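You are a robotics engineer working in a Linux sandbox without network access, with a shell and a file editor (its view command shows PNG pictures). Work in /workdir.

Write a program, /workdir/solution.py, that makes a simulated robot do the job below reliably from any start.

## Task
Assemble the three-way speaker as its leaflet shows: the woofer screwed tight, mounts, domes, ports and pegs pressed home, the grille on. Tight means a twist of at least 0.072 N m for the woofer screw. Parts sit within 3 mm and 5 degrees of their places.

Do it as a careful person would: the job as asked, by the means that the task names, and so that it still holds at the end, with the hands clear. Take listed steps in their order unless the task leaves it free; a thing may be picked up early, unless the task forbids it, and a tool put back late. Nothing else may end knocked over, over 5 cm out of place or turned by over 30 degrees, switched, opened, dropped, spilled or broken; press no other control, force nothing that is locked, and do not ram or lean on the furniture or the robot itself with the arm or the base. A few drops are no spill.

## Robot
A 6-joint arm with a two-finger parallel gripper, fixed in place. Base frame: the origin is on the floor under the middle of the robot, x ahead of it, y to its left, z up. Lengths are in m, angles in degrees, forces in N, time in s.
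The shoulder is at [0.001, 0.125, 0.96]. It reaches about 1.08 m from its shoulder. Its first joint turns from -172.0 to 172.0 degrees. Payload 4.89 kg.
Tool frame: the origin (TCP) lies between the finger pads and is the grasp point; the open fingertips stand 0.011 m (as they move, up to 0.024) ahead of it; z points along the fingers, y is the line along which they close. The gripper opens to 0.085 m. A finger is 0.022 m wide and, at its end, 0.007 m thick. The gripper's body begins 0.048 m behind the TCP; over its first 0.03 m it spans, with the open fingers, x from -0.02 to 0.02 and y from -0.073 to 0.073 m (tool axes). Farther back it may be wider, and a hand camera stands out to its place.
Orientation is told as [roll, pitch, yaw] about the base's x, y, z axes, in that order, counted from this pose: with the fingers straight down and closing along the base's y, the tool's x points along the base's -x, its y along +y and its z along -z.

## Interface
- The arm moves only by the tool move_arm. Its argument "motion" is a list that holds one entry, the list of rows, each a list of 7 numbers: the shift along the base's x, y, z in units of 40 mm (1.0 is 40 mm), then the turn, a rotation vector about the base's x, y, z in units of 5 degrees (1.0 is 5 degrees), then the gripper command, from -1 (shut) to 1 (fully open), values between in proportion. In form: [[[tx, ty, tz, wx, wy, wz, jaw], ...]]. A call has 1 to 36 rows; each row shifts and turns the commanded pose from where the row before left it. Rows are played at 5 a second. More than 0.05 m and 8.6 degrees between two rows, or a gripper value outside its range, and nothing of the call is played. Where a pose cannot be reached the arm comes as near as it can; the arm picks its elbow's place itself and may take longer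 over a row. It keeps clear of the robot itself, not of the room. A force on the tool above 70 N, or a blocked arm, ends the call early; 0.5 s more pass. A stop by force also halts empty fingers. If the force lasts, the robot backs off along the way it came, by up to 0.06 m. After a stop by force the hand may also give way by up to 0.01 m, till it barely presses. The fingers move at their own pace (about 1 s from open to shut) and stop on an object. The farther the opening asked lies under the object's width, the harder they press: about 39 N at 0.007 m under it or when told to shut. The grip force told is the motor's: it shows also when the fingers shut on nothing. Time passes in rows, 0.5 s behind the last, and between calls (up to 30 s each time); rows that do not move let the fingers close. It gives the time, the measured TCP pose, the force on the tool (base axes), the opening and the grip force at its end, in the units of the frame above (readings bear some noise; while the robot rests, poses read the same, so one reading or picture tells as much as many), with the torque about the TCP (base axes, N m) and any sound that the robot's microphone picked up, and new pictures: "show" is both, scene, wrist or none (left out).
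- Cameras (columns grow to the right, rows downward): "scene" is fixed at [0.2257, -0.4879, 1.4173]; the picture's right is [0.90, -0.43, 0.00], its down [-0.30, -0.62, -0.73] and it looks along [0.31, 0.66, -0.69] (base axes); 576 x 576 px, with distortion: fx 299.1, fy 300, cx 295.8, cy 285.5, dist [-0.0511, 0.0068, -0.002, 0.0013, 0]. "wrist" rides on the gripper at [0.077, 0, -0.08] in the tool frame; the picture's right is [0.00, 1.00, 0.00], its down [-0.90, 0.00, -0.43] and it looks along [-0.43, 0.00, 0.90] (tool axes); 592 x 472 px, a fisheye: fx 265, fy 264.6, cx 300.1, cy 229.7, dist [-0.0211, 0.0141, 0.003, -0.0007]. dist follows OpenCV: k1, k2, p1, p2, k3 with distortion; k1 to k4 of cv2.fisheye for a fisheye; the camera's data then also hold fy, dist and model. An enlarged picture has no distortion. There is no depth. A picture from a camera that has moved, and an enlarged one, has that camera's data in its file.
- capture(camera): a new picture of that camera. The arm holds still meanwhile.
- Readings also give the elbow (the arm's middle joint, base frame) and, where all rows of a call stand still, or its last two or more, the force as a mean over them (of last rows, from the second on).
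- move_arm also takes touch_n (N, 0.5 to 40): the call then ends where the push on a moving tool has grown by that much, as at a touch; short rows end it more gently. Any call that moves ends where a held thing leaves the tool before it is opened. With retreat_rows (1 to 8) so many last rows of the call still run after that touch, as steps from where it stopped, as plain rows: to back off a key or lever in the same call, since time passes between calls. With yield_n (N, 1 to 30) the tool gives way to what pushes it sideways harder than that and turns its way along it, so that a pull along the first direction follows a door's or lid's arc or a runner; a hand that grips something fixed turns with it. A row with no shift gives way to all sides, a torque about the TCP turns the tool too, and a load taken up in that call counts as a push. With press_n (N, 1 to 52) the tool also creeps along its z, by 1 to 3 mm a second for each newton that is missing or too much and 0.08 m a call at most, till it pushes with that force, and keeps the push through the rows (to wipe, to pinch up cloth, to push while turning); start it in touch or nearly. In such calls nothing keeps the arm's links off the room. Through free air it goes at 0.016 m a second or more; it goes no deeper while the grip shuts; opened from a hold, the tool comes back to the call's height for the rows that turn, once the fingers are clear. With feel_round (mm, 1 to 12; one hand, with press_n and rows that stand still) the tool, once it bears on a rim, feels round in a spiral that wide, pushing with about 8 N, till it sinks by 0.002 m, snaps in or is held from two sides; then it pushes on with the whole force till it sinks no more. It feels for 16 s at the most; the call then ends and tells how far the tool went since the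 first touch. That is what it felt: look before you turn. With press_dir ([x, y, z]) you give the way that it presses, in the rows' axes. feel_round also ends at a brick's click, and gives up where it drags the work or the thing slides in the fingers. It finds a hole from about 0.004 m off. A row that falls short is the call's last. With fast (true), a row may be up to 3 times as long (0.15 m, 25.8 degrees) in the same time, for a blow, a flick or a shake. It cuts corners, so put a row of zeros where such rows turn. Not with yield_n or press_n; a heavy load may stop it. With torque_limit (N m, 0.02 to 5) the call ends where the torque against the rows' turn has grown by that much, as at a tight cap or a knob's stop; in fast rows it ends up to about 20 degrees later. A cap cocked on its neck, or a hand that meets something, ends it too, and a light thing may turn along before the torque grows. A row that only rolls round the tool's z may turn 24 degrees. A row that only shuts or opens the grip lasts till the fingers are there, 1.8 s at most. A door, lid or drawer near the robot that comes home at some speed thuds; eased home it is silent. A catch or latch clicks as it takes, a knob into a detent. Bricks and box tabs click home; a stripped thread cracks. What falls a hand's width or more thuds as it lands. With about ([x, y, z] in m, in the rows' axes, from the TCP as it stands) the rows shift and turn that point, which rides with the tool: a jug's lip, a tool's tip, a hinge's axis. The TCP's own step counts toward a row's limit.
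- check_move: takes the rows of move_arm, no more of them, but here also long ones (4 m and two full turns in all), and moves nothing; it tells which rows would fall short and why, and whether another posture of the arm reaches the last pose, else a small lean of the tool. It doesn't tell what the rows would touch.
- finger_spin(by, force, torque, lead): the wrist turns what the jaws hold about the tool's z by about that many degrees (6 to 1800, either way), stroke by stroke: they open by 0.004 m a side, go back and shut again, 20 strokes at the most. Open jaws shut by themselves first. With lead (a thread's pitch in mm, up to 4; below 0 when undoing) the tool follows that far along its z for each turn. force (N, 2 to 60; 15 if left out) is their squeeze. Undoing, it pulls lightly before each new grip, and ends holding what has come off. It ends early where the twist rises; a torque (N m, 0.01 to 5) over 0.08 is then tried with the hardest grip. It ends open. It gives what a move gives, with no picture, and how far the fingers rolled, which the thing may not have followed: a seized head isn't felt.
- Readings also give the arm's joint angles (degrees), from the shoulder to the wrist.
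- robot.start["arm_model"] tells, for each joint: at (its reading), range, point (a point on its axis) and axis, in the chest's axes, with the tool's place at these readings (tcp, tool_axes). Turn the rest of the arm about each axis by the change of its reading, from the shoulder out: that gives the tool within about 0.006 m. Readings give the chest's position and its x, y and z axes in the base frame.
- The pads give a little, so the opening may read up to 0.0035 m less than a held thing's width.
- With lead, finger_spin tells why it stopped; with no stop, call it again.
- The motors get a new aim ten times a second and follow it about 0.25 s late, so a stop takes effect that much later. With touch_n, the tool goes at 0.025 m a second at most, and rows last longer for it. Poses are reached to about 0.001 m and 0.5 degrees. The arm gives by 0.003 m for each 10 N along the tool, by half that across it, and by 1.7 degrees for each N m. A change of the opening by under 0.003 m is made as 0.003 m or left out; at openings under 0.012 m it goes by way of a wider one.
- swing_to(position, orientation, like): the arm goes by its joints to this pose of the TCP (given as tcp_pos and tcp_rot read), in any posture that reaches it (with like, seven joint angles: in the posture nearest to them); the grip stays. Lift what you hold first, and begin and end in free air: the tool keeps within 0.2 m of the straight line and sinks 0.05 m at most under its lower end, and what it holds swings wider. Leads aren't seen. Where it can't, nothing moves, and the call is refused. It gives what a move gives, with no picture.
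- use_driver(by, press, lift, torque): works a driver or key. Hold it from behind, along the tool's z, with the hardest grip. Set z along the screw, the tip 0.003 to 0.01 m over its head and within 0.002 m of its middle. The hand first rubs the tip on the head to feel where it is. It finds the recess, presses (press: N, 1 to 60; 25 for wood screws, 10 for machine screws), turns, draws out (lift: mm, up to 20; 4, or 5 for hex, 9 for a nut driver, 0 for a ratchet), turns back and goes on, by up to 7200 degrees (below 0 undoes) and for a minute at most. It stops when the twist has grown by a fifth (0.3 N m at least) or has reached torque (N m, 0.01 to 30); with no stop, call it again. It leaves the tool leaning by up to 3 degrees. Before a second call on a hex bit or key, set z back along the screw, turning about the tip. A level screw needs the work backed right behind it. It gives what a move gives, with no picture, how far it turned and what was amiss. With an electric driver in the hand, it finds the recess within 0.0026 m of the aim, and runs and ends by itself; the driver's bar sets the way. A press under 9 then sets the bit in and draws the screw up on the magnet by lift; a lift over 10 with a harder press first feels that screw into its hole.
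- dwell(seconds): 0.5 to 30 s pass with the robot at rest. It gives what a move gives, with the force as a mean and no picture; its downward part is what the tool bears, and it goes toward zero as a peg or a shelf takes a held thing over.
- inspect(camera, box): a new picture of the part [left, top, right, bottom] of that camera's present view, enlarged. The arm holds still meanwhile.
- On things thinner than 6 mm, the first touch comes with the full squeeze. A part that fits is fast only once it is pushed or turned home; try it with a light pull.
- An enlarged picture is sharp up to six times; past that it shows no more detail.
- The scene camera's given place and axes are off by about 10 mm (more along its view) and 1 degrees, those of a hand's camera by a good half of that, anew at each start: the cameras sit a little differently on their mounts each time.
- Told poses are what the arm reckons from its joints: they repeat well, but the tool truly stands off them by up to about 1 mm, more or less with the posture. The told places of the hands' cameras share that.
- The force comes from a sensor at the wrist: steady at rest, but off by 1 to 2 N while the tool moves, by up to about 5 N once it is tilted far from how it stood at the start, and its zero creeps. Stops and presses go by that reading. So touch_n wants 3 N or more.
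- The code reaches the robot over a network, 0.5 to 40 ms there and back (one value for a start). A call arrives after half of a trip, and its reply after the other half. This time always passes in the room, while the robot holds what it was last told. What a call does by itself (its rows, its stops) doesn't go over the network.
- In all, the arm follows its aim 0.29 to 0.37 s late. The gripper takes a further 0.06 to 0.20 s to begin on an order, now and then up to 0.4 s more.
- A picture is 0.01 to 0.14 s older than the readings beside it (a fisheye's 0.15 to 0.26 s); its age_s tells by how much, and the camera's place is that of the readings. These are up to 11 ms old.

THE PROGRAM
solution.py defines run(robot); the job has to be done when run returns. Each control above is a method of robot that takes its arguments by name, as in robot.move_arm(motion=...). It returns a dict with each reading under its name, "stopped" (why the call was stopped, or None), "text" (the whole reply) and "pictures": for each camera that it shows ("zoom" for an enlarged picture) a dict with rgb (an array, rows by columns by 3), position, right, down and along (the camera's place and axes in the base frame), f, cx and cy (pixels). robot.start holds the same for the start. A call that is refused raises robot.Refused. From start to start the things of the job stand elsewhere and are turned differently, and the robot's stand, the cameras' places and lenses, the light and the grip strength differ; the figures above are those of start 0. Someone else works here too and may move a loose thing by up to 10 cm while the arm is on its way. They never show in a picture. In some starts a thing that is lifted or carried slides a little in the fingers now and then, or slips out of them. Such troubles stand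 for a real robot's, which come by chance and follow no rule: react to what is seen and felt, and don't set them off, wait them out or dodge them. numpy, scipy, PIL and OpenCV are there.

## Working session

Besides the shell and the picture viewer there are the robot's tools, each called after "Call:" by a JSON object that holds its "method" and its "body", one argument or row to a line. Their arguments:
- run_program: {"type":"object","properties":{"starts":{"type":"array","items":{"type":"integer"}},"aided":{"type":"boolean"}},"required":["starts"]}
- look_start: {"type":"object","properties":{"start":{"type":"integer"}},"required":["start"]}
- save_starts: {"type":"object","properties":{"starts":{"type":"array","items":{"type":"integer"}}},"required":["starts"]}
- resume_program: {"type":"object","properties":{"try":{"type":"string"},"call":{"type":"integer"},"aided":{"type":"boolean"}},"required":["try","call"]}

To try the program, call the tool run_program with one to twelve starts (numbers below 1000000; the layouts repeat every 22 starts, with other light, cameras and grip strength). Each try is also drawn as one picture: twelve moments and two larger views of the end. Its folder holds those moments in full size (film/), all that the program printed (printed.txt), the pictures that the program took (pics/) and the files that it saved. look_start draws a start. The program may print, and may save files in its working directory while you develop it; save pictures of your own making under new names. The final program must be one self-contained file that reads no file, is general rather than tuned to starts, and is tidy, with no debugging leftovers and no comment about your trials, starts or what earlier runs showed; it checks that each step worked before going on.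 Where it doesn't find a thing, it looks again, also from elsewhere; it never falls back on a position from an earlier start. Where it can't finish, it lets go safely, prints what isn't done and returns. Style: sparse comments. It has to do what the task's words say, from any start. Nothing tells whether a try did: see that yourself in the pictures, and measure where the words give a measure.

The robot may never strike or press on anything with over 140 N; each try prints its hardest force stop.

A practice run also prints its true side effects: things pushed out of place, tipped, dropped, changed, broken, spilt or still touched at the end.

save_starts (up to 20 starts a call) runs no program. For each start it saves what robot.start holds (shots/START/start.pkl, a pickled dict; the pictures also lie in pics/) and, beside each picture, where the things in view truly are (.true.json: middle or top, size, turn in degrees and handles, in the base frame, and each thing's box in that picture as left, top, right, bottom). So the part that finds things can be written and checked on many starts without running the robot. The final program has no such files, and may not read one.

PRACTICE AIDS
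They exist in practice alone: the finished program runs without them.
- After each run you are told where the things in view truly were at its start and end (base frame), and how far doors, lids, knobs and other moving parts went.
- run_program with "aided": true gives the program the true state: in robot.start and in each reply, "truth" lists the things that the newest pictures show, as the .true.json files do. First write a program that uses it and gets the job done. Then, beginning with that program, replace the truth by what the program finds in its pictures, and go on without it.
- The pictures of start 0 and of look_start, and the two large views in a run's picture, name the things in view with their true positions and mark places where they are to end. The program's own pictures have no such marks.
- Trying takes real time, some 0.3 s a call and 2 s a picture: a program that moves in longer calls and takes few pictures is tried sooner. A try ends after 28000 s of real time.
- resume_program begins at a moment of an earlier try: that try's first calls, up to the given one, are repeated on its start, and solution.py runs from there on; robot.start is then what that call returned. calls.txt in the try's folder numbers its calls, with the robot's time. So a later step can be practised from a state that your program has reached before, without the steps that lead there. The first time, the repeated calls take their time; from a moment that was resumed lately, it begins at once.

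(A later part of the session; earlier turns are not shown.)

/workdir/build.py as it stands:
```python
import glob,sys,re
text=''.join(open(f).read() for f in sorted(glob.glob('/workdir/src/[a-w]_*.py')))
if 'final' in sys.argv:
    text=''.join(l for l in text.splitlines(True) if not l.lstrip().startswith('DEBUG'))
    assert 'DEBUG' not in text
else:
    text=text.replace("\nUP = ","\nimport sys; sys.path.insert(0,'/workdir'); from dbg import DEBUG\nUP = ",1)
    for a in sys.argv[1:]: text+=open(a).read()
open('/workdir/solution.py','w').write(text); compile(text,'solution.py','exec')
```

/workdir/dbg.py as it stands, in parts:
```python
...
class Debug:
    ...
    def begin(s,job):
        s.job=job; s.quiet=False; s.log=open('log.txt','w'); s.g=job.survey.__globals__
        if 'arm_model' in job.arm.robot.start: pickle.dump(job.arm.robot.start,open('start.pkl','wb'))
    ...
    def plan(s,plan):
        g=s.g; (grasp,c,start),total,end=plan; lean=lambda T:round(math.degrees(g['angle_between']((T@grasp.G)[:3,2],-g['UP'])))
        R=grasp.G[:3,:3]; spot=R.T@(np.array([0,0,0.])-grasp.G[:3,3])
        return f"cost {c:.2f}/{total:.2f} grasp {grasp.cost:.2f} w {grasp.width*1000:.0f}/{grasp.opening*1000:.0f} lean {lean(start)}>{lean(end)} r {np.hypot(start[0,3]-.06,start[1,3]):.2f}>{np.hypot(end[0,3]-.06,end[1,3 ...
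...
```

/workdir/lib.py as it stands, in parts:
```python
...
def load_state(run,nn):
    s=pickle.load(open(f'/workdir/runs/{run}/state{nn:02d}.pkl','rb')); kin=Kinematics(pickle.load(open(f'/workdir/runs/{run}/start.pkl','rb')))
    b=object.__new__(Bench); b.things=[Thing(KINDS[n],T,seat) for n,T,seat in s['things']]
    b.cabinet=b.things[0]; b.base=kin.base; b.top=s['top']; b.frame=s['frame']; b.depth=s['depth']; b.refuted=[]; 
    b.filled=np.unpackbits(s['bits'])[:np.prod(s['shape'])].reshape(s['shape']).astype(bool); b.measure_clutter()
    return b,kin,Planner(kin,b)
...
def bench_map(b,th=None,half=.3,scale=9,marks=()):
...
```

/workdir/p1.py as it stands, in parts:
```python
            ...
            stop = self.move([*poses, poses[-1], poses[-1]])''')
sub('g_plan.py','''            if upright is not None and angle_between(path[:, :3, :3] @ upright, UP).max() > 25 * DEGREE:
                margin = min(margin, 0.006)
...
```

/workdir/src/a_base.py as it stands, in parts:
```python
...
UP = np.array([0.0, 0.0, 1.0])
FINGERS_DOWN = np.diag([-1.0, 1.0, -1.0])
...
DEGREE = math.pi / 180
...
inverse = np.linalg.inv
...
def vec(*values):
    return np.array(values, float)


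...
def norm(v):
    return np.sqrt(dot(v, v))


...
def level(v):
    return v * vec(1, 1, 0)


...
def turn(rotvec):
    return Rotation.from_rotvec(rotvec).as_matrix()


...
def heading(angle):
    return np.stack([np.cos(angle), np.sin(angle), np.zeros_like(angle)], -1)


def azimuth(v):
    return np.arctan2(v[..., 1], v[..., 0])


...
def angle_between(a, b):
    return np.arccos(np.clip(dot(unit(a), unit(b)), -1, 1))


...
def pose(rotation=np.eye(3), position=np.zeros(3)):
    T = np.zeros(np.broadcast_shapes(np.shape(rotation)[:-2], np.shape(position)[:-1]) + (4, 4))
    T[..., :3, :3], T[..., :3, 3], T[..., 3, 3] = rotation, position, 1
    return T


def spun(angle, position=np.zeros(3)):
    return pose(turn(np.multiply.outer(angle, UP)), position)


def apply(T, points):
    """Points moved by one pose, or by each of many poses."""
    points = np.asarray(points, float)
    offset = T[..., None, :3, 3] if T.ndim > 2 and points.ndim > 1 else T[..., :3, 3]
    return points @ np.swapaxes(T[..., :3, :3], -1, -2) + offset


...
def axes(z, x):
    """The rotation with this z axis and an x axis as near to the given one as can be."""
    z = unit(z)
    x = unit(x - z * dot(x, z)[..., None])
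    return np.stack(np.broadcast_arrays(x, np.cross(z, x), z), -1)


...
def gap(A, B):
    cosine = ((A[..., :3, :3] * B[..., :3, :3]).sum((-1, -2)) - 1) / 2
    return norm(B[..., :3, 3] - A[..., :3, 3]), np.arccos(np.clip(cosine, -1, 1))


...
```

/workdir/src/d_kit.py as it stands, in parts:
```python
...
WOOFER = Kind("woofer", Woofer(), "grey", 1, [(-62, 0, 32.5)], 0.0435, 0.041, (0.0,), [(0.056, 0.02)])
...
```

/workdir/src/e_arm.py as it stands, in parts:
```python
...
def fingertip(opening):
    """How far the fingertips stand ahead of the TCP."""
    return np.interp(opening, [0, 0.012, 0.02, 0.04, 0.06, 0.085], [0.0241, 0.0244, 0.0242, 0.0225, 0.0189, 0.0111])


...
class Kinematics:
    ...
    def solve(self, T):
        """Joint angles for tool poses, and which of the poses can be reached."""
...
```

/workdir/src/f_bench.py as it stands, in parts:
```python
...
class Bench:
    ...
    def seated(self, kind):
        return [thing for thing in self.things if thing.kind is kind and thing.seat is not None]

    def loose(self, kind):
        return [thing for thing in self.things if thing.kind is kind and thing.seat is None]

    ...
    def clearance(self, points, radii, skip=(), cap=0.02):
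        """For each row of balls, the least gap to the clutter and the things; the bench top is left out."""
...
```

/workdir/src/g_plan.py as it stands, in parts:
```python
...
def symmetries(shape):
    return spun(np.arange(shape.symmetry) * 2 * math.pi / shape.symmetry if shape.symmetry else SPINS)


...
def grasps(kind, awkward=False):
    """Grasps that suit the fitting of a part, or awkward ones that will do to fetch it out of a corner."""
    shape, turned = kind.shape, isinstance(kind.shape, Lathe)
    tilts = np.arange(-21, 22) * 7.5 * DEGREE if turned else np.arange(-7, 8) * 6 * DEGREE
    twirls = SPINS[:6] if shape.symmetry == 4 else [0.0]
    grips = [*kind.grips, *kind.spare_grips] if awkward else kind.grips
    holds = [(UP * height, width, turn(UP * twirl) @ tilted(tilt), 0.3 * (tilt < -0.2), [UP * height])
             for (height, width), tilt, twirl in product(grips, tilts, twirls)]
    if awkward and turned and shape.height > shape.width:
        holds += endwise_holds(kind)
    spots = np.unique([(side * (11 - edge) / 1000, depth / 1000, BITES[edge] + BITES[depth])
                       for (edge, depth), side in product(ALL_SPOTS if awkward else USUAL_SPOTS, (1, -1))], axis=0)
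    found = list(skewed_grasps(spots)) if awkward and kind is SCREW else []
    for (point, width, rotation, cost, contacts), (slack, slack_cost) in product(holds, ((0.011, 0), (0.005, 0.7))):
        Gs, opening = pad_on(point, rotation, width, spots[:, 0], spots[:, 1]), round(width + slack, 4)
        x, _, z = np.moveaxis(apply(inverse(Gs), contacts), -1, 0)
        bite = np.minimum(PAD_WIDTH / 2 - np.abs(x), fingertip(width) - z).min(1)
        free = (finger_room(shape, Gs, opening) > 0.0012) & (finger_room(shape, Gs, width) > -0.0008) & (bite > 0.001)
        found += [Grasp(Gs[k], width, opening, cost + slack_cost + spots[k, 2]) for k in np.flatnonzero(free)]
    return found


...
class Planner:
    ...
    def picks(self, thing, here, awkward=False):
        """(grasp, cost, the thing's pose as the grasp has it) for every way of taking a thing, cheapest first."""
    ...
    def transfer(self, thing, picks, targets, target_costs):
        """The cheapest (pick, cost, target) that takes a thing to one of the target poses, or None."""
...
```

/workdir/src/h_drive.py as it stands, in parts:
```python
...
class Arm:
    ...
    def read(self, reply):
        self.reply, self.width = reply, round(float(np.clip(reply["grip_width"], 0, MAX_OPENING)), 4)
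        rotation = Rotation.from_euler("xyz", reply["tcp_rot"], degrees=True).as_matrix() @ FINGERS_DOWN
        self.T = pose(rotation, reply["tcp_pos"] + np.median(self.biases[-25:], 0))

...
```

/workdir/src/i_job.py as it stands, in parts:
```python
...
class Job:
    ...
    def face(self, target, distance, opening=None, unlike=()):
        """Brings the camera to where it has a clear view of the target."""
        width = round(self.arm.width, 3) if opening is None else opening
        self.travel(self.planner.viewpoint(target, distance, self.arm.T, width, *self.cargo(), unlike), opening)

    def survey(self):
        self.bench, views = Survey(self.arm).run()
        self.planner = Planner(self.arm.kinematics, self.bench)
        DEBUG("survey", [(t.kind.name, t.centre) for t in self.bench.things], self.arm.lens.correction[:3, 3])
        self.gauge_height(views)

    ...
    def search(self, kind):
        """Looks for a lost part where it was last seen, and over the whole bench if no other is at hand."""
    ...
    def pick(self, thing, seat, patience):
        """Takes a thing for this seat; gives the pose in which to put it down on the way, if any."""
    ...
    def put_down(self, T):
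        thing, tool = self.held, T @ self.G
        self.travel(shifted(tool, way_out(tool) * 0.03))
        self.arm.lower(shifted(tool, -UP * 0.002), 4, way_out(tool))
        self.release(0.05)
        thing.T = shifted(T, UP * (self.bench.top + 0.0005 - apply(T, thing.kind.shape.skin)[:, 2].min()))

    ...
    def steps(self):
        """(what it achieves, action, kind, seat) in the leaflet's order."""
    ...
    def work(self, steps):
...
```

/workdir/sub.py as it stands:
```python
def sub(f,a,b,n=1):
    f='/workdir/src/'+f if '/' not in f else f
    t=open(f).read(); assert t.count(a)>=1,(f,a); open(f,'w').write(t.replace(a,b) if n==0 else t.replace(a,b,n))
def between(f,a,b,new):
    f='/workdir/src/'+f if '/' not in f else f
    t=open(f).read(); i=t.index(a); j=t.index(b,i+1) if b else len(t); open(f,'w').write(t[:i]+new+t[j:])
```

```bash
cd /workdir; python3 build.py; echo ok
```

```text
ok
```

Call:
{"method": "run_program", "body": {
  "starts": [155]
}}

```text
start 155: the program ran to its end; ended at 1359 s after 676 calls; force stops 0; side effects: none; picture: runs/058_start155/film.png
truly, at the start (base frame, m): three-way cabinet middle [0.752, 0.474, 0.758], turned 137.0 degrees; square woofer middle [1.019, 0.371, 0.753], turned 147.0 degrees; slatted grille middle [0.511, 0.683, 0.725], turned -41.0 degrees; midrange mount middle [0.548, 0.387, 0.74], turned 99.0 degrees; dome midrange middle [0.946, 0.244, 0.739], turned -128.0 degrees; tweeter mount middle [0.663, 0.355, 0.735], turned -49.0 degrees; dome tweeter middle [0.875, 0.086, 0.734], turned -113.0 degrees; bass port middle [0.619, 0.242, 0.736], turned 142.0 degrees; bass port middle [0.848, 0.285, 0.736], turned 117.0 degrees; grille peg middle [0.516, 0.68,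 0.737], turned -155.0 degrees; grille peg middle [0.584, 0.705, 0.737], turned -146.0 degrees; grille peg middle [0.615, 0.392, 0.727], turned -149.0 degrees; grille peg middle [0.651, 0.291, 0.727], turned 68.0 degrees; peg block middle [0.424, 0.537, 0.73], turned -45.0 degrees
truly, at the end (base frame, m): three-way cabinet middle [0.748, 0.471, 0.758], turned 137.0 degrees; square woofer middle [0.793, 0.428, 0.785], turned 137.0 degrees; slatted grille middle [0.748, 0.471, 0.831], turned -43.0 degrees; midrange mount middle [0.73, 0.487, 0.782], turned 130.0 degrees; dome midrange middle [0.73, 0.487, 0.795], turned -95.0 degrees; tweeter mount middle [0.675, 0.539, 0.787], turned -33.0 degrees; dome tweeter middle [0.675, 0.539, 0.8], turned -80.0 degrees; bass port middle [0.665, 0.482, 0.778], turned 141.0 degrees; bass port middle [0.732, 0.553, 0.778], turned 141.0 degrees; grille peg middle [0.611, 0.509, 0.812], turned -87.0 degrees; grille peg middle [0.701, 0.605, 0.812], turned 152.0 degrees; grille peg middle [0.885, 0.432, 0.811], turned 137.0 degrees; leaflet middle [0.895, 0.7, 0.853], turned -36.0 degrees; screw block middle [0.788, 0.166, 0.73], turned -45.0 degrees
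the midrange mount was not gripped; trying again
The speaker is assembled.
```

```bash
cd /workdir; uptime; sed -n 1,14p runs/058_start155/log.txt | cut -c1-220 | grep -v survey; cat > t99.py <<'E'
from lib import *
b,kin,pl=load_state('058_start155',19)
w=b.seated(WOOFER)[0]; w.seat=None
print('base',kin.base,kin.upper,kin.fore,kin.offset,kin.link,kin.hand,'top',b.top)
here=pose(FINGERS_DOWN,vec(.7,.4,1.0))
for p in [(1.019,.371),(1.035,.40),(1.045,.42),(1.053,.44)]:
    w.T=spun(157*DEGREE,vec(*p,b.top))
    print(p,'r',norm(level(w.centre-b.base)),'picks',len(pl.picks(w,here)),len(pl.picks(w,here,True)))
# raw reach: lean outward, any yaw
for lean in range(0,90,5):
    best=0
    for roll in (0,90,180,270):
        for r in np.arange(.8,1.3,.002):
            out=heading(0.4)
            z=-UP*math.cos(lean*DEGREE)+out*math.sin(lean*DEGREE)
            R=axes(z,out+UP*.01)@turn(UP*roll*DEGREE)
            T=pose(R,level(kin.base)+r*out+UP*.79)
            if kin.solve(T)[1]: best=max(best,r)
    print(lean,round(best,3))
cv2.imwrite('v/a.png',bench_map(b,w,.3))
E
export OMP_NUM_THREADS=1 OPENBLAS_NUM_THREADS=1; time python3 t99.py
```

```text
 14:26:57 up 20:27,  0 users,  load average: 0.07, 0.07, 0.09
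  67.9    92    cand grille [511. 683. 726.] 0.77 0.77 0.6 0.71
  67.9    96    cand peg block [424. 537. 731.] 0.94 0.86 0.79 0.83
  67.9    96    cand peg block [784. 171. 731.] 0.83 0.46 0.88 0.66
  67.9    96    cand peg block [855. 511. 731.] 0.79 0.12 0.27 0.3
  67.9    96    cand peg block [800. 564. 731.] 0.71 0.14 0.29 0.23
  67.9    96    cand peg block [742. 616. 731.] 0.67 0.11 0.37 0.2
  67.9    96    cand peg block [1282.   80.  731.] 0.64 0.18 0.71 0
  67.9    96    cand peg block [190. 956. 731.] 0.62 0.21 0.62 0.71
  67.9    99    cand screw block [789. 166. 731.] 0.85 0.87 1 0.87
  67.9    99    cand screw block [870. 498. 731.] 0.83 0.2 0.37 0.2
  67.9    99    cand screw block [434. 528. 731.] 0.77 0.59 0.84 0.9
  67.9    99    cand screw block [201. 967. 731.] 0.75 0.22 0.62 0.83
  67.9    99    cand screw block [1136.  206.  731.] 0.75 0.13 0.66 0.73
  67.9   100    cand screw block [786. 575. 731.] 0.75 0.11 0.35 0.22
base [0.0601 0.0001 0.9601] 0.4249836169557025 0.3920248204909592 0.13407485890645282 0.09995393999999999 0.24207759 top 0.7196788845770755
(1.019, 0.371) r 1.0281322969345918 picks 276 1179
(1.035, 0.4) r 1.0537314743330009 picks 64 312
(1.045, 0.42) r 1.0706745630676018 picks 0 11
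(1.053, 0.44) r 1.085984539484794 picks 0 0
0 0.916
5 0.938
10 0.958
15 0.978
20 0.996
25 1.012
30 1.028
35 1.04
40 1.052
45 1.06
50 1.066
55 1.068
60 1.07
65 1.068
70 1.062
75 1.054
80 1.044
85 1.032
real	0m4.198s
user	0m3.905s
sys	0m0.212s
```

```bash
cd /workdir; cat > t99.py <<'E'
from lib import *
b,kin,pl=load_state('058_start155',19)
w=b.seated(WOOFER)[0]; w.seat=None
here=pose(FINGERS_DOWN,vec(.7,.4,1.0))
for lim in (14,8,3):
  Kinematics.LIMITS[2,0]=lim*DEGREE
  for p in [(1.040,.41),(1.045,.42),(1.049,.43),(1.053,.44)]:
    w.T=spun(157*DEGREE,vec(*p,b.top))
    P=pl.picks(w,here,True)
    print(lim,p,'r',round(norm(level(w.centre-b.base)),4),'picks',len(P), [(round(c,2),round(angle_between((T@g.G)[:3,2],-UP)/DEGREE)) for g,c,T in P[:3]])
cv2.imwrite('v/a.png',bench_map(b,w,.3))
E
export OMP_NUM_THREADS=1 OPENBLAS_NUM_THREADS=1; time python3 t99.py
python3 - <<'E'
import pickle
s=pickle.load(open('/workdir/runs/058_start155/start.pkl','rb'))
print(s['arm_model']['range'])
E
grep -h -o -E "examine woofer q [0-9.]+ d \[[^]]*\]" runs/0[3-5]*/log.txt | awk '{print $4}' | sort -n | head -12 | tr '\n' ' '
cat runs/0[3-5]*/printed.txt | grep -E "is not where it was|not gripped|does not lie|met something" | sed 's/; trying again//' | sort | uniq -c | sort -rn; ls -d runs/0[3-5]* | wc -l
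```

```text
14 (1.04, 0.41) r 1.0622 picks 131 [(np.float64(1.11), 42), (np.float64(1.2), 42), (np.float64(1.23), 42)]
14 (1.045, 0.42) r 1.0707 picks 11 [(np.float64(1.47), 42), (np.float64(1.6), 42), (np.float64(1.74), 42)]
14 (1.049, 0.43) r 1.0783 picks 0 []
14 (1.053, 0.44) r 1.086 picks 0 []
8 (1.04, 0.41) r 1.0622 picks 222 [(np.float64(1.11), 42), (np.float64(1.2), 42), (np.float64(1.23), 42)]
8 (1.045, 0.42) r 1.0707 picks 49 [(np.float64(1.26), 42), (np.float64(1.42), 42), (np.float64(1.47), 42)]
8 (1.049, 0.43) r 1.0783 picks 1 [(np.float64(3.02), 42)]
8 (1.053, 0.44) r 1.086 picks 0 []
3 (1.04, 0.41) r 1.0622 picks 254 [(np.float64(1.11), 42), (np.float64(1.2), 42), (np.float64(1.23), 42)]
3 (1.045, 0.42) r 1.0707 picks 65 [(np.float64(1.26), 42), (np.float64(1.42), 42), (np.float64(1.44), 42)]
3 (1.049, 0.43) r 1.0783 picks 3 [(np.float64(2.16), 42), (np.float64(2.86), 42), (np.float64(3.02), 42)]
3 (1.053, 0.44) r 1.086 picks 0 []
[[-170.0, 170.0], [-95.0, 112.0], [0.0, 0.0], [2.0, 164.0], [-66.0, 273.0], [-170.0, 170.0], [-175.0, 175.0]]
0.01 0.03 0.03 0.76 0.77 0.78 0.78 0.79 0.8 0.82 0.82 0.83      30 the screw was not gripped
     21 the peg is not where it was
     12 the screw is not where it was
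     12 the fingers met something over the screw
     11 the midrange mount is not where it was
     10 the tweeter mount is not where it was
      6 the screw does not lie still
      5 the woofer is not where it was
      4 the woofer was not gripped
      4 the midrange dome is not where it was
      2 the tweeter mount was not gripped
      1 the tweeter dome was not gripped
      1 the tweeter dome is not where it was
      1 the port is not where it was
      1 the midrange mount was not gripped
      1 the grille is not where it was
      1 the fingers met something over the grille
      1 <run_path>.Trouble: the screw is not where it was
      1     raise Trouble(f"the {thing.kind.name} is not where it was")
102
real	0m1.648s
user	0m1.507s
sys	0m0.133s
```

```bash
cd /workdir; cat > _ed.py <<'E'
from sub import *
sub('g_plan.py','tilts = np.arange(-21, 22) * 7.5 * DEGREE if turned else np.arange(-7, 8) * 6 * DEGREE',
 'tilts = np.arange(-21, 22) * 7.5 * DEGREE if turned else np.arange(-7, 8 + 3 * awkward) * 6 * DEGREE')
E
python3 _ed.py; cat > t99.py <<'E'
from lib import *
b,kin,pl=load_state('058_start155',19)
w=b.seated(WOOFER)[0]; w.seat=None
here=pose(FINGERS_DOWN,vec(.7,.4,1.0))
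def spot(g):
    x,_,z=apply(inverse(g.G),UP*.056); return round(x*1000,1),round((fingertip(.02)-z)*1000,1)
import collections
print(collections.Counter(round(math.degrees(math.atan2(norm(g.G[:2,2]),-g.G[2,2]))*np.sign(-g.G[2,0])) for g in grasps(WOOFER,True)))
for lim in (14,8,5):
  Kinematics.LIMITS[2,0]=lim*DEGREE
  for p in [(1.040,.41),(1.045,.42),(1.049,.43),(1.053,.44),(1.058,.44)]:
    w.T=spun(157*DEGREE,vec(*p,b.top))
    P=pl.picks(w,here,True)
    print(lim,p,'r',round(norm(level(w.centre-b.base)),4),'picks',len(P), [(float(round(c,2)),round(angle_between((T@g.G)[:3,2],-UP)/DEGREE),*map(float,spot(g)),round(kin.solve(T@g.G)[0][2]/DEGREE)) for g,c,T in P[:3]])
E
export OMP_NUM_THREADS=1 OPENBLAS_NUM_THREADS=1; time python3 t99.py
```

```text
Counter({-12: 540, 0: 540, 12: 540, -18: 534, -6: 534, 6: 534, 18: 534, -24: 504, 24: 504, -30: 462, 30: 462, -36: 384, 36: 384, -42: 354, 42: 354, 48: 330, 54: 312, 60: 300})
14 (1.04, 0.41) r 1.0622 picks 488 [(1.06, 48, 0.0, 7.0, 26), (1.11, 42, -0.0, 7.0, 19), (1.12, 48, 0.0, 7.0, 24)]
14 (1.045, 0.42) r 1.0707 picks 165 [(1.23, 48, 0.0, 7.0, 20), (1.31, 48, 0.0, 7.0, 17), (1.35, 48, 0.0, 4.5, 21)]
14 (1.049, 0.43) r 1.0783 picks 52 [(1.55, 48, 0.0, 4.5, 14), (1.68, 48, 0.0, 3.7, 15), (1.82, 48, 0.0, 3.0, 16)]
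14 (1.053, 0.44) r 1.086 picks 0 []
14 (1.058, 0.44) r 1.0906 picks 0 []
8 (1.04, 0.41) r 1.0622 picks 623 [(1.06, 48, 0.0, 7.0, 26), (1.11, 42, -0.0, 7.0, 19), (1.12, 48, 0.0, 7.0, 24)]
8 (1.045, 0.42) r 1.0707 picks 221 [(1.23, 48, 0.0, 7.0, 20), (1.26, 42, -0.0, 7.0, 9), (1.31, 48, 0.0, 7.0, 17)]
8 (1.049, 0.43) r 1.0783 picks 111 [(1.39, 48, 0.0, 7.0, 12), (1.55, 48, 0.0, 4.5, 14), (1.57, 48, 0.0, 4.5, 10)]
8 (1.053, 0.44) r 1.086 picks 10 [(1.94, 48, -4.0, 3.0, 8), (2.29, 48, -4.0, 2.4, 9), (2.64, 48, -4.0, 3.0, 8)]
8 (1.058, 0.44) r 1.0906 picks 0 []
5 (1.04, 0.41) r 1.0622 picks 661 [(1.06, 48, 0.0, 7.0, 26), (1.11, 42, -0.0, 7.0, 19), (1.12, 48, 0.0, 7.0, 24)]
5 (1.045, 0.42) r 1.0707 picks 265 [(1.23, 48, 0.0, 7.0, 20), (1.26, 42, -0.0, 7.0, 9), (1.31, 48, 0.0, 7.0, 17)]
5 (1.049, 0.43) r 1.0783 picks 127 [(1.39, 48, 0.0, 7.0, 12), (1.4, 48, 0.0, 7.0, 7), (1.47, 48, 4.0, 7.0, 8)]
5 (1.053, 0.44) r 1.086 picks 17 [(1.94, 48, -4.0, 3.0, 8), (2.29, 48, -4.0, 2.4, 9), (2.5, 48, -4.0, 3.7, 7)]
5 (1.058, 0.44) r 1.0906 picks 0 []
real	0m2.255s
user	0m2.099s
sys	0m0.140s
```

```bash
cd /workdir; for f in runs/03[678]*/log.txt runs/05[0458]*/log.txt; do awk -v f=${f:5:12} '/ plan /{p=$0} / grip .* width/{g=$0} /TROUBLE.*left the tool/{split(p,a," plan "); split(g,b," grip "); split(g,c," "); print f, "dt", $1-c[1], $7, "|", substr(a[2],1,90), "|", substr(b[2],index(b[2],"width"),40)}' $f; done | cut -c1-200; ls -d runs/03[678]* runs/05[0458]* | wc -l
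```

```text
036_start42/ dt 5.4 17: | screw direct False cost 4.34/7.15 grasp 2.03 w 21/32 lean 45>30 r 0.87>0.79 z 722.3 | width 0.0201 miss [ 0.27 -0.49  0.01] le
036_start43/ dt 2.7 5: | screw direct True cost 2.62/4.91 grasp 1.10 w 9/20 lean 45>38 r 0.63>0.79 z 793.4 | width 0.0087 miss [-0.23 -0.13  0.12] le
036_start43/ dt 3.3 7: | midrange dome direct True cost 0.33/0.64 grasp 0.25 w 56/67 lean 0>0 r 0.56>0.74 z 777.8 | width 0.0557 miss [-0.1   0.1   0.12] le
037_start32/ dt 1.1 4: | peg direct True cost 2.08/2.60 grasp 1.10 w 14/25 lean 53>37 r 0.61>0.89 z 788.4 | width 0.0139 miss [-0.28 -0.27 -0.1 ] le
037_start32/ dt 1.2 4: | peg direct True cost 2.47/2.79 grasp 1.10 w 14/25 lean 68>22 r 0.61>0.89 z 788.4 | width 0.0136 miss [-0.14  0.47  0.12] le
037_start32/ dt 1.2 4: | peg direct True cost 1.99/2.85 grasp 1.40 w 14/25 lean 38>52 r 0.68>0.89 z 788.4 | width 0.0139 miss [0.15 0.03 0.17] left 
038_start35/ dt 2.9 5: | grille direct True cost 0.53/0.61 grasp 0.25 w 38/49 lean 0>0 r 0.78>0.72 z 825.2 | width 0.0375 miss [-0.32 -0.2  -0.07] le
038_start40/ dt 1.3 4: | port direct True cost 0.73/2.20 grasp 0.16 w 35/46 lean 39>45 r 0.72>0.78 z 762.0 | width 0.0348 miss [0.14 0.46 0.01] left 
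038_start40/ dt 5.3 17: | peg direct False cost 0.46/2.44 grasp 0.25 w 14/25 lean 0>0 r 0.87>0.65 z 727.3 | width 0.014 miss [ 0.08 -0.18  0.04] lef
038_start56/ dt 2.5 3: | screw direct True cost 2.30/3.20 grasp 1.10 w 9/20 lean 60>22 r 0.74>0.66 z 793.0 | width 0.0088 miss [0.03 0.3  0.54] left 
050_start120 dt 1.4 4: | port direct True cost 0.63/2.08 grasp 0.16 w 35/46 lean 39>45 r 0.57>0.82 z 762.0 | width 0.0348 miss [-0.21  0.08 -0.21] le
050_start120 dt 1.4 4: | peg direct False cost 1.10/2.62 grasp 0.50 w 6/17 lean 0>0 r 0.63>0.66 z 727.1 | width 0.0061 miss [ 0.11  0.87 -0.07] le
050_start130 dt 8.4 32: | screw direct False cost 4.30/5.06 grasp 2.03 w 21/32 lean 45>4 r 0.88>0.74 z 722.9 | width 0.0204 miss [-0.33  0.45  0.19] le
050_start130 dt 1.1 4: | screw direct False cost 1.57/3.54 grasp 0.98 w 5/16 lean 0>0 r 0.64>0.74 z 722.9 | width 0.004 miss [0.01 0.18 0.28] left 1
054_start140 dt 1.1 3: | screw direct False cost 1.90/4.42 grasp 1.20 w 9/28 lean 30>30 r 1.02>0.88 z 722.8 | width 0.0092 miss [0.1  0.16 0.04] left 
054_start146 dt 1.4 4: | peg direct False cost 4.07/4.18 grasp 1.56 w 51/62 lean 15>2 r 0.65>0.57 z 726.8 | width 0.0507 miss [0.61 0.07 0.09] left 
054_start146 dt 5.6 17: | peg direct False cost 2.76/3.53 grasp 1.38 w 51/62 lean 4>15 r 0.63>0.60 z 726.8 | width 0.0507 miss [0.27 0.05 0.28] left 
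054_start152 dt 0.9 3: | screw direct False cost 1.28/3.73 grasp 0.95 w 9/36 lean 7>8 r 0.79>0.65 z 722.2 | width 0.0084 miss [-0.65  0.13  0.43] le
054_start152 dt 5.4 18: | screw direct False cost 0.87/3.35 grasp 0.55 w 9/20 lean 7>7 r 0.80>0.74 z 722.2 | width 0.0088 miss [-0.05 -0.07  0.49] le
054_start153 dt 3 6: | port direct True cost 0.56/2.06 grasp 0.16 w 35/46 lean 39>45 r 0.73>0.69 z 763.0 | width 0.0335 miss [ 0.04  0.54 -0.24] le
055_start133 dt 4.4 12: | screw direct True cost 2.11/3.82 grasp 1.10 w 9/20 lean 52>30 r 0.71>0.81 z 791.7 | width 0.0086 miss [-0.25 -0.49  0.6 ] le
37
```

```bash
cd /workdir; ls runs/057_start150/pics | head -5; python3 - <<'E'
import glob,json,numpy as np
run='/workdir/runs/057_start150'
calls=[l.split() for l in open(run+'/calls.txt') if l[0].isdigit()]
times=[(int(c[0]),float(c[1])) for c in calls if c[3] in ('capture','inspect')]
files=sorted(glob.glob(run+'/pics/*.json'),key=lambda f:int(f.split('/')[-1].split('_')[0]))[2:]
print(len(times),len(files))
last=None
for f,(n,t) in zip(files,times):
    d=json.load(open(f)); p=np.array(d['position']); a=np.array(d['along']); 
    hit=p+a*(0.73-p[2])/a[2]
    if 'zoom' in f and t>90 and (last is None or np.linalg.norm(hit-last)>.03): print(f.split('/')[-1][:3],int(t),np.round(hit[:2],2),round(p[2],2),end=' ; '); last=hit
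E
```

```text
000_scene.json
000_scene.png
000_wrist.json
000_wrist.png
001_wrist.json
173 173
072 101 [0.85 0.4 ] 0.95 ; 079 112 [1.17 0.33] 0.87 ; 085 123 [0.93 0.4 ] 0.9 ; 088 127 [0.83 0.4 ] 0.85 ; 092 131 [0.92 0.4 ] 0.89 ; 096 140 [0.68 0.23] 0.88 ; 107 160 [0.7 0.2] 0.9 ; 114 175 [0.75 0.42] 0.91 ; 124 194 [0.94 0.24] 0.88 ; 134 213 [0.84 0.2 ] 0.91 ; 140 225 [0.76 0.36] 0.88 ; 150 241 [0.94 0.02] 0.88 ; 161 264 [1.   0.12] 0.91 ; 166 277 [0.74 0.36] 0.9 ; 175 292 [0.88 0.21] 0.88 ; 207 356 [0.85 0.14] 0.92 ; 214 376 [0.86 0.2 ] 0.91 ; 219 390 [0.76 0.44] 0.88 ; 229 402 [0.77 0.4 ] 0.93 ; 283 511 [0.72 0.44] 0.93 ; 326 606 [0.66 0.39] 0.93 ; 385 719 [0.72 0.34] 0.93 ; 445 838 [0.55 0.31] 0.91 ; 450 848 [0.77 0.34] 0.95 ; 466 874 [0.93 0.43] 0.88 ; 471 885 [0.89 0.32] 0.91 ; 478 894 [0.86 0.29] 0.92 ; 486 906 [ 0.8  -0.01] 0.91 ; 491 917 [0.81 0.36] 0.95 ; 505 939 [0.92 0.17] 0.9 ; 510 949 [0.86 0.3 ] 0.94 ; 526 985 [0.68 0.17] 0.92 ; 531 998 [1.08 0.13] 0.88 ; 538 1009 [0.87 0.33] 0.92 ; 546 1023 [0.74 0.21] 0.92 ; 551 1036 [1.06 0.12] 0.88 ; 558 1047 [0.81 0.26] 0.92 ; 565 1061 [0.69 0.29] 0.92 ; 573 1073 [0.64 0.26] 1.03 ; 583 1097 [0.63 0.37] 0.83 ; 591 1112 [0.6  0.41] 1.03 ; 602 1136 [0.65 0.26] 0.85 ; 607 1149 [0.91 0.45] 0.95 ; 617 1163 [0.92 0.32] 0.97 ; 627 1180 [0.63 0.37] 0.82 ; 633 1194 [0.75 0.57] 0.96 ; 643 1207 [0.75 0.46] 0.96 ; 653 1225 [0.78 0.53] 0.89 ; 662 1247 [0.66 0.28] 0.91 ; 668 1258 [0.8  0.36] 0.88 ; 674 1267 [0.83 0.35] 0.89 ; 678 1273 [0.66 0.42] 0.96 ; 688 1292 [0.73 0.52] 0.9 ; 716 1356 [0.66 0.28] 0.91 ; 721 1368 [0.96 0.14] 0.88 ; 731 1383 [0.81 0.19] 0.96 ; 
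```

```bash
cd /workdir; cat > t100.py <<'E'
import glob,re,collections,numpy as np
rows=[]
for f in sorted(glob.glob('runs/03[3-9]*/log.txt')+glob.glob('runs/05[0458]*/log.txt')):
    L=open(f).read().split('\n'); plan=None
    for i,l in enumerate(L):
        m=re.search(r' plan (.+?) direct (\w+) cost \S+ grasp (\S+) w (\d+)/(\d+) lean (\d+)>(\d+)',l)
        if m: plan=m
        m=re.search(r' grip (.+?) width (\S+)',l)
        if m and plan:
            out='ok'
            for k in L[i+1:i+14]:
                if ' plan ' in k or '=====' in k or ' insert ' in k: break
                if 'TROUBLE' in k: out=k.split('TROUBLE')[1].strip(); break
            out='slip' if 'left the tool' in out else 'slid' if 'slid' in out else 'miss' if 'not gripped' in out else 'ok' if out=='ok' else 'other'
            rows.append((m[1],int(plan[4]),float(m[2])*1000,float(plan[3]),out,f[5:17],plan[2]))
G=collections.defaultdict(list)
for r in rows: G[r[:2]].append(r)
for k,v in sorted(G.items()):
    w=np.array([r[2] for r in v if r[4]=='ok'])
    if len(v)<5: continue
    print(k,len(v),'ok widths',np.percentile(w,[0,5,50,100]).round(1) if len(w) else '', 'bad',[(round(r[2],1),r[3],r[4]) for r in v if r[4] not in('ok','miss')])
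for kind,w in (('peg',14),('screw',9),('port',35)):
    C=collections.defaultdict(lambda:[0,0])
    for r in G[kind,w]:
        if r[4]!='miss': C[r[3]][0]+=1; C[r[3]][1]+=r[4]=='slip'
    print(kind,sorted(C.items()))
E
python3 t100.py; grep -n -B8 -A3 "TROUBLE.*left the tool" runs/054_start153/log.txt | cut -c1-220
```

```text
('grille', 38) 38 ok widths [37.4 37.4 37.6 37.8] bad [(37.5, 0.25, 'slip'), (37.4, 0.25, 'other')]
('midrange dome', 56) 39 ok widths [55.1 55.2 55.6 56.2] bad [(55.7, 0.25, 'slip')]
('midrange mount', 60) 39 ok widths [58.7 58.8 59.6 60.2] bad []
('peg', 14) 210 ok widths [13.4 13.5 13.9 14.1] bad [(13.9, 1.1, 'slip'), (13.6, 1.1, 'slip'), (13.9, 1.4, 'slip'), (14.0, 0.25, 'slip'), (13.7, 0.5, 'other')]
('peg', 51) 18 ok widths [13.7 33.7 50.8 50.9] bad [(50.7, 1.56, 'slip'), (50.7, 1.38, 'slip')]
('port', 35) 99 ok widths [33.5 33.7 34.7 35. ] bad [(34.8, 0.16, 'slip'), (34.8, 0.16, 'slip'), (34.8, 0.46, 'other'), (33.5, 0.16, 'slip')]
('screw', 9) 299 ok widths [0.  5.2 8.8 9.7] bad [(8.7, 1.4, 'slid'), (8.7, 1.1, 'slip'), (8.7, 0.85, 'slid'), (8.7, 0.85, 'slid'), (8.8, 1.4, 'slid'), (8.8, 1.1, 'slip'), (9.2, 1.2, 'slip'), (8.4, 0.95, 'slip'), (8.8, 0.55, 'slip'), (8.6, 1.1, 'slip')]
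('screw', 21) 28 ok widths [ 3.9  4.  20.3 20.8] bad [(20.1, 2.03, 'slip'), (20.4, 2.03, 'slip')]
('tweeter dome', 40) 38 ok widths [39.4 39.4 39.6 40.2] bad []
('tweeter mount', 44) 39 ok widths [43.2 43.2 43.7 44.1] bad []
('woofer', 20) 46 ok widths [19.  19.  19.2 20.2] bad [(20.1, 0.0, 'slid'), (19.2, 0.08, 'slid')]
peg [(0.25, [21, 1]), (0.33, [2, 0]), (0.4, [13, 0]), (0.5, [73, 0]), (0.55, [10, 0]), (0.7, [5, 0]), (0.8, [29, 0]), (0.85, [1, 0]), (0.95, [2, 0]), (1.1, [50, 2]), (1.4, [4, 1])]
screw [(0.25, [52, 0]), (0.5, [23, 0]), (0.55, [35, 1]), (0.63, [1, 0]), (0.65, [2, 0]), (0.73, [1, 0]), (0.8, [4, 0]), (0.81, [1, 0]), (0.84, [1, 0]), (0.85, [14, 0]), (0.92, [1, 0]), (0.95, [1, 1]), (1.09, [1, 0]), (1.1, [145, 3]), (1.15, [1, 0]), (1.17, [2, 0]), (1.2, [3, 1]), (1.24, [1, 0]), (1.3, [1, 0]), (1.4, [3, 0]), (1.5, [1, 0]), (1.68, [1, 0]), (1.8, [1, 0])]
port [(0.0, [15, 0]), (0.08, [2, 0]), (0.16, [58, 3]), (0.25, [4, 0]), (0.3, [3, 0]), (0.4, [1, 0]), (0.46, [15, 0]), (0.55, [1, 0])]
344-1085.0  1257 grip port width 0.0347 miss [-0.13  0.11 -0.17] left 0 air 7.997
345-1092.9  1264    move {'touch_n': 4} | stopped in row 9: touch |  F [-0.4, 0.1, 0.8] err [0.1  0.5  1.08]
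346-1095.6  1267 plan port direct True cost 0.89/2.40 grasp 0.16 w 35/46 lean 39>45 r 0.73>0.69 z 763.0
347-1103.9  1272    #91 examine port q 0.88 d [1.26 4.18 0.  ] rot [-0.   -0.   -0.72]
348-1103.9  1273 plan port direct True cost 0.56/2.06 grasp 0.16 w 35/46 lean 39>45 r 0.73>0.69 z 763.0
349-1106.7  1276    #92 examine port q 0.69 d [0.25 0.1  0.  ] rot [ 0.   -0.   -0.04]
350-1112.4  1279 grip port width 0.0335 miss [ 0.04  0.54 -0.24] left 0 air 4.539
351-1115.4  1282    move {} | stopped in row 6: the held thing left the tool | thud F [-0.6, 0.4, -0.2] err [ -26.88 -166.67   70.94]
352:1115.4  1282 TROUBLE stopped in row 6: the held thing left the tool
353-1117.0  1283    move {} |  | thud, thud F [-0.8, 0.1, 0.1] err [ 0.  -0.1 -0.2]
354-1120.3  1287    cand port [ 952. -626.  735.] 0.64 0.12 0.38 0.6
355-1120.3  1287    cand port [1020.  285.  735.] 0.62 0.35 0.45 0.89
```

```bash
cd /workdir; cat build.py; cat stress.py | head -40
```

```text
import glob,sys,re
text=''.join(open(f).read() for f in sorted(glob.glob('/workdir/src/[a-w]_*.py')))
if 'final' in sys.argv:
    text=''.join(l for l in text.splitlines(True) if not l.lstrip().startswith('DEBUG'))
    assert 'DEBUG' not in text
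else:
    text=text.replace("\nUP = ","\nimport sys; sys.path.insert(0,'/workdir'); from dbg import DEBUG\nUP = ",1)
    for a in sys.argv[1:]: text+=open(a).read()
open('/workdir/solution.py','w').write(text); compile(text,'solution.py','exec')


_rng=[None]; _left=[7]; _P={'woofer':0.5,'grille':0.6,'screw':0.25,'peg':0.2,'port':0.3}; _last=[None]
def _travel(self,B,opening=None):
    arm=self.arm
    if _rng[0] is None: _rng[0]=np.random.default_rng(int(abs(self.bench.cabinet.T[0,3])*1e7))
    if self.held and _left[0] and gap(arm.T,B)[0]>0.08 and norm(level(B[:3,3]-self.bench.cabinet.centre))<0.17:
        if _rng[0].random()<_P.get(self.held.kind.name,0.35)*(0.4 if _last[0] is self.held.kind else 1):
            _left[0]-=1; _last[0]=self.held.kind
            upright = self.G[2, :3] if self.held.kind.shape.symmetry else None
            path=self.planner.route(arm.T,B,round(arm.width,3),*self.cargo(),upright); f=_rng[0].uniform(0,0.85)
            k=int(round(min(f,1)*(len(path)-1))); path=np.array([*path,*[path[-1]]*4])
            chain=np.array([arm.aim,*path[:k+4]]); turns=rotvec_of(chain[1:,:3,:3]@np.swapaxes(chain[:-1,:3,:3],1,2))
            jaws=np.full(len(turns),-1.0); jaws[max(k-1,0):]=2*(self.grasp.width+0.012)/MAX_OPENING-1
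            rows=np.column_stack([np.diff(chain[:,:3,3],axis=0)/0.04,turns/(5*DEGREE),jaws])
            for i in range(0,len(rows),36): arm.read(arm.robot.move_arm(motion=[rows[i:i+36].round(5).tolist()]))
            DEBUG("DROPPED",self.held.kind.name,f,k,len(path),arm.T[:3,3],apply(inverse(self.bench.cabinet.T),arm.T[:3,3]),arm.reply.get("heard"))
            arm.aim=arm.T; arm.move([arm.aim]*2); arm.move([arm.aim])
            raise Trouble(f"rehearsed drop of {self.held.kind.name}")
    _old(self,B,opening)
_old,Job.travel=Job.travel,_travel
```

```bash
cd /workdir; cat > e7.py <<'E'


def run(robot):
    job = Job(robot); DEBUG.begin(job); job.survey()
    b, pl, arm = job.bench, job.planner, job.arm
    w = b.loose(WOOFER)[0]
    picks = [p for p in pl.picks(w, arm.T, True) if abs(angle_between(p[0].G[:3, 2], -UP) - 48 * DEGREE) < 0.02 and p[0].cost < 0.3]
    az = azimuth(w.centre - b.base)
    targets = np.array([spun(y, level(b.base) + 1.075 * heading(az + d) + UP * (b.top + .0005)) for d in np.arange(-.12, .12, .01) for y in np.arange(0, 6.28, 0.1)])
    room = b.clearance(targets[:, None, :3, 3] + UP * 0.04, 0.066, [w], cap=0.05)
    plan = pl.transfer(w, picks, targets[room > 0.005], -10 * room[room > 0.005])
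    DEBUG("exp", len(picks), (room > 0.005).sum(), plan and DEBUG.plan(plan))
    old = pl.course
    pl.course = lambda *a: (((plan[0][0], plan[0][1], min(w.T @ symmetries(WOOFER.shape), key=lambda T: gap(T, plan[0][2])[1])), plan[1], plan[2]), False)
    job.put_down(job.pick(w, None, 0)); pl.course = old
    job.face(b.cabinet.centre, 0.35)
    DEBUG("put at", norm(level(w.centre - b.base)))
    job.work(job.steps()[:1])
E
python3 build.py e7.py
```

```text
(no output)
```

Call:
{"method": "run_program", "body": {
  "starts": [155,150],
  "aided": true
}}

```text
start 155: the program ran to its end; ended at 174 s after 98 calls; force stops 0; side effects: none; picture: runs/059_start155/film.png
truly, at the start (base frame, m): three-way cabinet middle [0.752, 0.474, 0.758], turned 137.0 degrees; square woofer middle [1.019, 0.371, 0.753], turned 147.0 degrees; slatted grille middle [0.511, 0.683, 0.725], turned -41.0 degrees; midrange mount middle [0.548, 0.387, 0.74], turned 99.0 degrees; dome midrange middle [0.946, 0.244, 0.739], turned -128.0 degrees; tweeter mount middle [0.663, 0.355, 0.735], turned -49.0 degrees; dome tweeter middle [0.875, 0.086, 0.734], turned -113.0 degrees; bass port middle [0.619, 0.242, 0.736], turned 142.0 degrees; bass port middle [0.848, 0.285, 0.736], turned 117.0 degrees; grille peg middle [0.516, 0.68, 0.737], turned -155.0 degrees; grille peg middle [0.584, 0.705, 0.737], turned -146.0 degrees; grille peg middle [0.615, 0.392, 0.727], turned -149.0 degrees; grille peg middle [0.651, 0.291, 0.727], turned 68.0 degrees; peg block middle [0.424, 0.537, 0.73], turned -45.0 degrees
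truly, at the end (base frame, m): three-way cabinet middle [0.752, 0.474, 0.758], turned 137.0 degrees; square woofer middle [0.797, 0.431, 0.785], turned 137.0 degrees; slatted grille middle [0.511, 0.683, 0.725], turned -41.0 degrees; woofer screw middle [0.977, 0.188, 0.723], turned -41.0 degrees; woofer screw middle [0.85, 0.202, 0.723], turned -73.0 degrees; midrange mount middle [0.548, 0.387, 0.74], turned 99.0 degrees; dome midrange middle [0.946, 0.244, 0.739], turned -128.0 degrees; tweeter mount middle [0.663, 0.355, 0.735], turned -49.0 degrees; dome tweeter middle [0.875, 0.086, 0.734], turned -113.0 degrees; bass port middle [0.619, 0.242, 0.736], turned 142.0 degrees; bass port middle [0.848, 0.285, 0.736], turned 117.0 degrees; grille peg middle [0.516, 0.68, 0.737], turned -155.0 degrees; grille peg middle [0.584, 0.705, 0.737], turned -146.0 degrees; grille peg middle [0.615, 0.392, 0.727], turned -149.0 degrees; grille peg middle [0.651, 0.291, 0.727], turned 68.0 degrees; leaflet middle [0.895, 0.7, 0.853], turned -36.0 degrees
The speaker is assembled.

start 150: the program crashed; ended at 123 s after 71 calls; force stops 0; side effects: none; picture: runs/059_start150/film.png
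truly, at the start (base frame, m): three-way cabinet middle [0.778, 0.354, 0.758], turned -45.0 degrees; square woofer middle [1.041, 0.283, 0.753], turned -26.0 degrees; slatted grille middle [0.555, 0.576, 0.725], turned -45.0 degrees; woofer screw middle [0.685, 0.233, 0.723], turned 108.0 degrees; midrange mount middle [0.56, 0.312, 0.74], turned 79.0 degrees; dome midrange middle [0.797, -0.013, 0.739], turned -122.0 degrees; tweeter mount middle [0.913, 0.414, 0.735], turned -146.0 degrees; dome tweeter middle [0.921, 0.169, 0.734], turned -87.0 degrees; bass port middle [0.735, 0.196, 0.736], turned 66.0 degrees; bass port middle [0.664, 0.162, 0.736], turned 41.0 degrees; grille peg middle [0.577, 0.403, 0.727], turned -31.0 degrees; grille peg middle [0.645, 0.263, 0.727], turned 35.0 degrees; grille peg middle [0.723, 0.534, 0.727], turned 127.0 degrees; grille peg middle [0.777, 0.535, 0.727], turned -170.0 degrees; screw block middle [0.824, 0.06, 0.73], turned -45.0 degrees; electric cross screwdriver middle [1.054, 0.003, 0.879], turned 55.0 degrees
truly, at the end (base frame, m): three-way cabinet middle [0.778, 0.354, 0.758], turned -45.0 degrees; square woofer middle [1.101, 0.255, 0.753], turned -28.0 degrees; slatted grille middle [0.555, 0.576, 0.725], turned -45.0 degrees; midrange mount middle [0.56, 0.312, 0.74], turned 79.0 degrees; dome midrange middle [0.797, -0.013, 0.739], turned -122.0 degrees; tweeter mount middle [0.913, 0.414, 0.735], turned -146.0 degrees; dome tweeter middle [0.921, 0.169, 0.734], turned -87.0 degrees; bass port middle [0.735, 0.196, 0.736], turned 66.0 degrees; bass port middle [0.664, 0.162, 0.736], turned 41.0 degrees; grille peg middle [0.577, 0.403, 0.727], turned -31.0 degrees; grille peg middle [0.645, 0.263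, 0.727], turned 35.0 degrees; grille peg middle [0.723, 0.534, 0.727], turned 127.0 degrees; grille peg middle [0.777, 0.535, 0.727], turned -170.0 degrees; cross screwdriver middle [1.1, 0.072, 0.821], turned 55.0 degrees; tool block middle [1.077, 0.038, 0.755], turned 55.0 degrees; blue wire reel middle [1.322, 0.29, 0.748], turned -45.0 degrees
Traceback (most recent call last):
  File "solution.py", line 2417, in run
    job.put_down(job.pick(w, None, 0)); pl.course = old
    ~~~~~~~~~~~~^^^^^^^^^^^^^^^^^^^^^^
  File "solution.py", line 2181, in put_down
    self.travel(shifted(tool, way_out(tool) * 0.03))
    ~~~~~~~~~~~^^^^^^^^^^^^^^^^^^^^^^^^^^^^^^^^^^^^^
  File "solution.py", line 1868, in travel
    arm.glide(self.planner.route(arm.T, B, round(arm.width, 3), *self.cargo(), upright))
    ~~~~~~~~~^^^^^^^^^^^^^^^^^^^^^^^^^^^^^^^^^^^^^^^^^^^^^^^^^^^^^^^^^^^^^^^^^^^^^^^^^^^
  File "solution.py", line 1681, in glide
    raise Trouble(stop.split(";")[0])
<run_path>.Trouble: stopped in row 6: the held thing left the tool
```

```bash
cd /workdir; for s in 155 150; do grep -v -E "cand|survey" runs/059_start$s/log.txt | cut -c1-200; done
```

```text
 105.6   189    move {'touch_n': 4} | stopped in row 11: touch |  F [0.7, -0.2, 1.4] err [ 0.04 -0.1   8.1 ]
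 107.0   192 height -0.000977 [-5.5   3.74 11.6 ] [-0.15  0.25  0.06] 0.9998 [ 77.   0. -80.]
 107.0   193 exp 12 756 cost 0.77/1.44 grasp 0.08 w 20/31 lean 48>48 r 1.03>1.08 z 720.1
 107.0   193 plan woofer direct False cost 0.77/1.44 grasp 0.08 w 20/31 lean 48>48 r 1.03>1.08 z 720.1
 113.1   200    #1 examine woofer q 0.89 d [1.15 0.05 0.  ] rot [0.   0.   0.01]
 118.8   205 grip woofer width 0.0194 miss [-0.24  0.15 -0.28] left 0 air 43.77
 125.3   213    move {'touch_n': 4} | stopped in row 9: touch |  F [-0.6, 1.4, -2.1] err [ 0.17 -0.3   2.4 ]
 131.4   219 put at 1.075
 131.4   219 ===== woofer seated
 131.4   220 plan woofer direct False cost 1.37/2.03 grasp 0.08 w 20/31 lean 48>48 r 1.08>1.03 z 721.1
 135.7   225    #2 examine woofer q 0.88 d [0.28 0.23 0.  ] rot [ 0.    0.   -0.02]
 141.2   230 grip woofer width 0.0194 miss [ 0.2   0.   -0.33] left 0 air 44.27
 149.9   238 plan woofer direct True cost 0.59/1.04 grasp 0.08 w 20/31 lean 36>36 r 1.03>0.85 z 752.2
 151.8   240    #3 examine woofer q 0.84 d [-0.38  0.35  0.  ] rot [0.   0.   0.13]
 157.3   243 grip woofer width 0.0194 miss [0.55 0.58 0.02] left 0 air 45.13
 161.6   249    #4 regauge woofer q 0.79 d [ 0.38  0.26 -0.59] rot [-0.03 -0.04  0.33]
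 161.6   249    #5 register cabinet q 0.94 d [ 0.76 -0.13 -0.02] rot [ 0.    0.   -0.03]
 165.8   255    #6 regauge woofer q 0.84 d [-0.07  0.09 -0.01] rot [0.08 0.09 0.11]
 165.8   255    #7 register cabinet q 0.98 d [-0.54 -0.07 -0.04] rot [ 0.    0.   -0.06]
 167.3   256 insert woofer depth 44 of 43.5 off [-0.13  0.14 -0.5 ] [-0.9, 0.5, -2.5]
 169.9   260    #8 register cabinet q 0.92 d [ 0.19  0.09 -0.1 ] rot [0.   0.   0.02]
 169.9   260    #9 sight woofer q 0.75 d [-0.21  0.03 -2.53] rot [0.01 0.29 0.01] rise -0.53 astray 0.17 tilt [-0.21 -0.19]
 169.9   260 woofer holes 0.3261
 169.9   260 checkpoint 0 cpu 70 MB 497
 107.1   193    move {'touch_n': 4} | stopped in row 11: touch |  F [-0.5, -0.4, 1.2] err [-0.03  0.2   8.51]
 108.6   196 height -0.0005872 [-0.19  1.43  0.47] [ 0.15  0.6  -0.2 ] 0.9989 [ 77.   0. -80.]
 108.6   196 exp 12 504 cost 0.78/1.53 grasp 0.08 w 20/31 lean 48>48 r 1.02>1.07 z 719.6
 108.6   196 plan woofer direct False cost 0.78/1.53 grasp 0.08 w 20/31 lean 48>48 r 1.02>1.07 z 719.6
 114.6   202    #1 examine woofer q 0.83 d [1.96 0.98 0.  ] rot [ 0.  0. -0.]
 120.1   207 grip woofer width 0.019 miss [-0.22  0.16 -0.64] left 0 air 43.77
 123.1   211    move {} | stopped in row 6: the held thing left the tool |  F [0.6, -0.4, 1.8] err [ 0.37 -0.49  0.4 ]
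```

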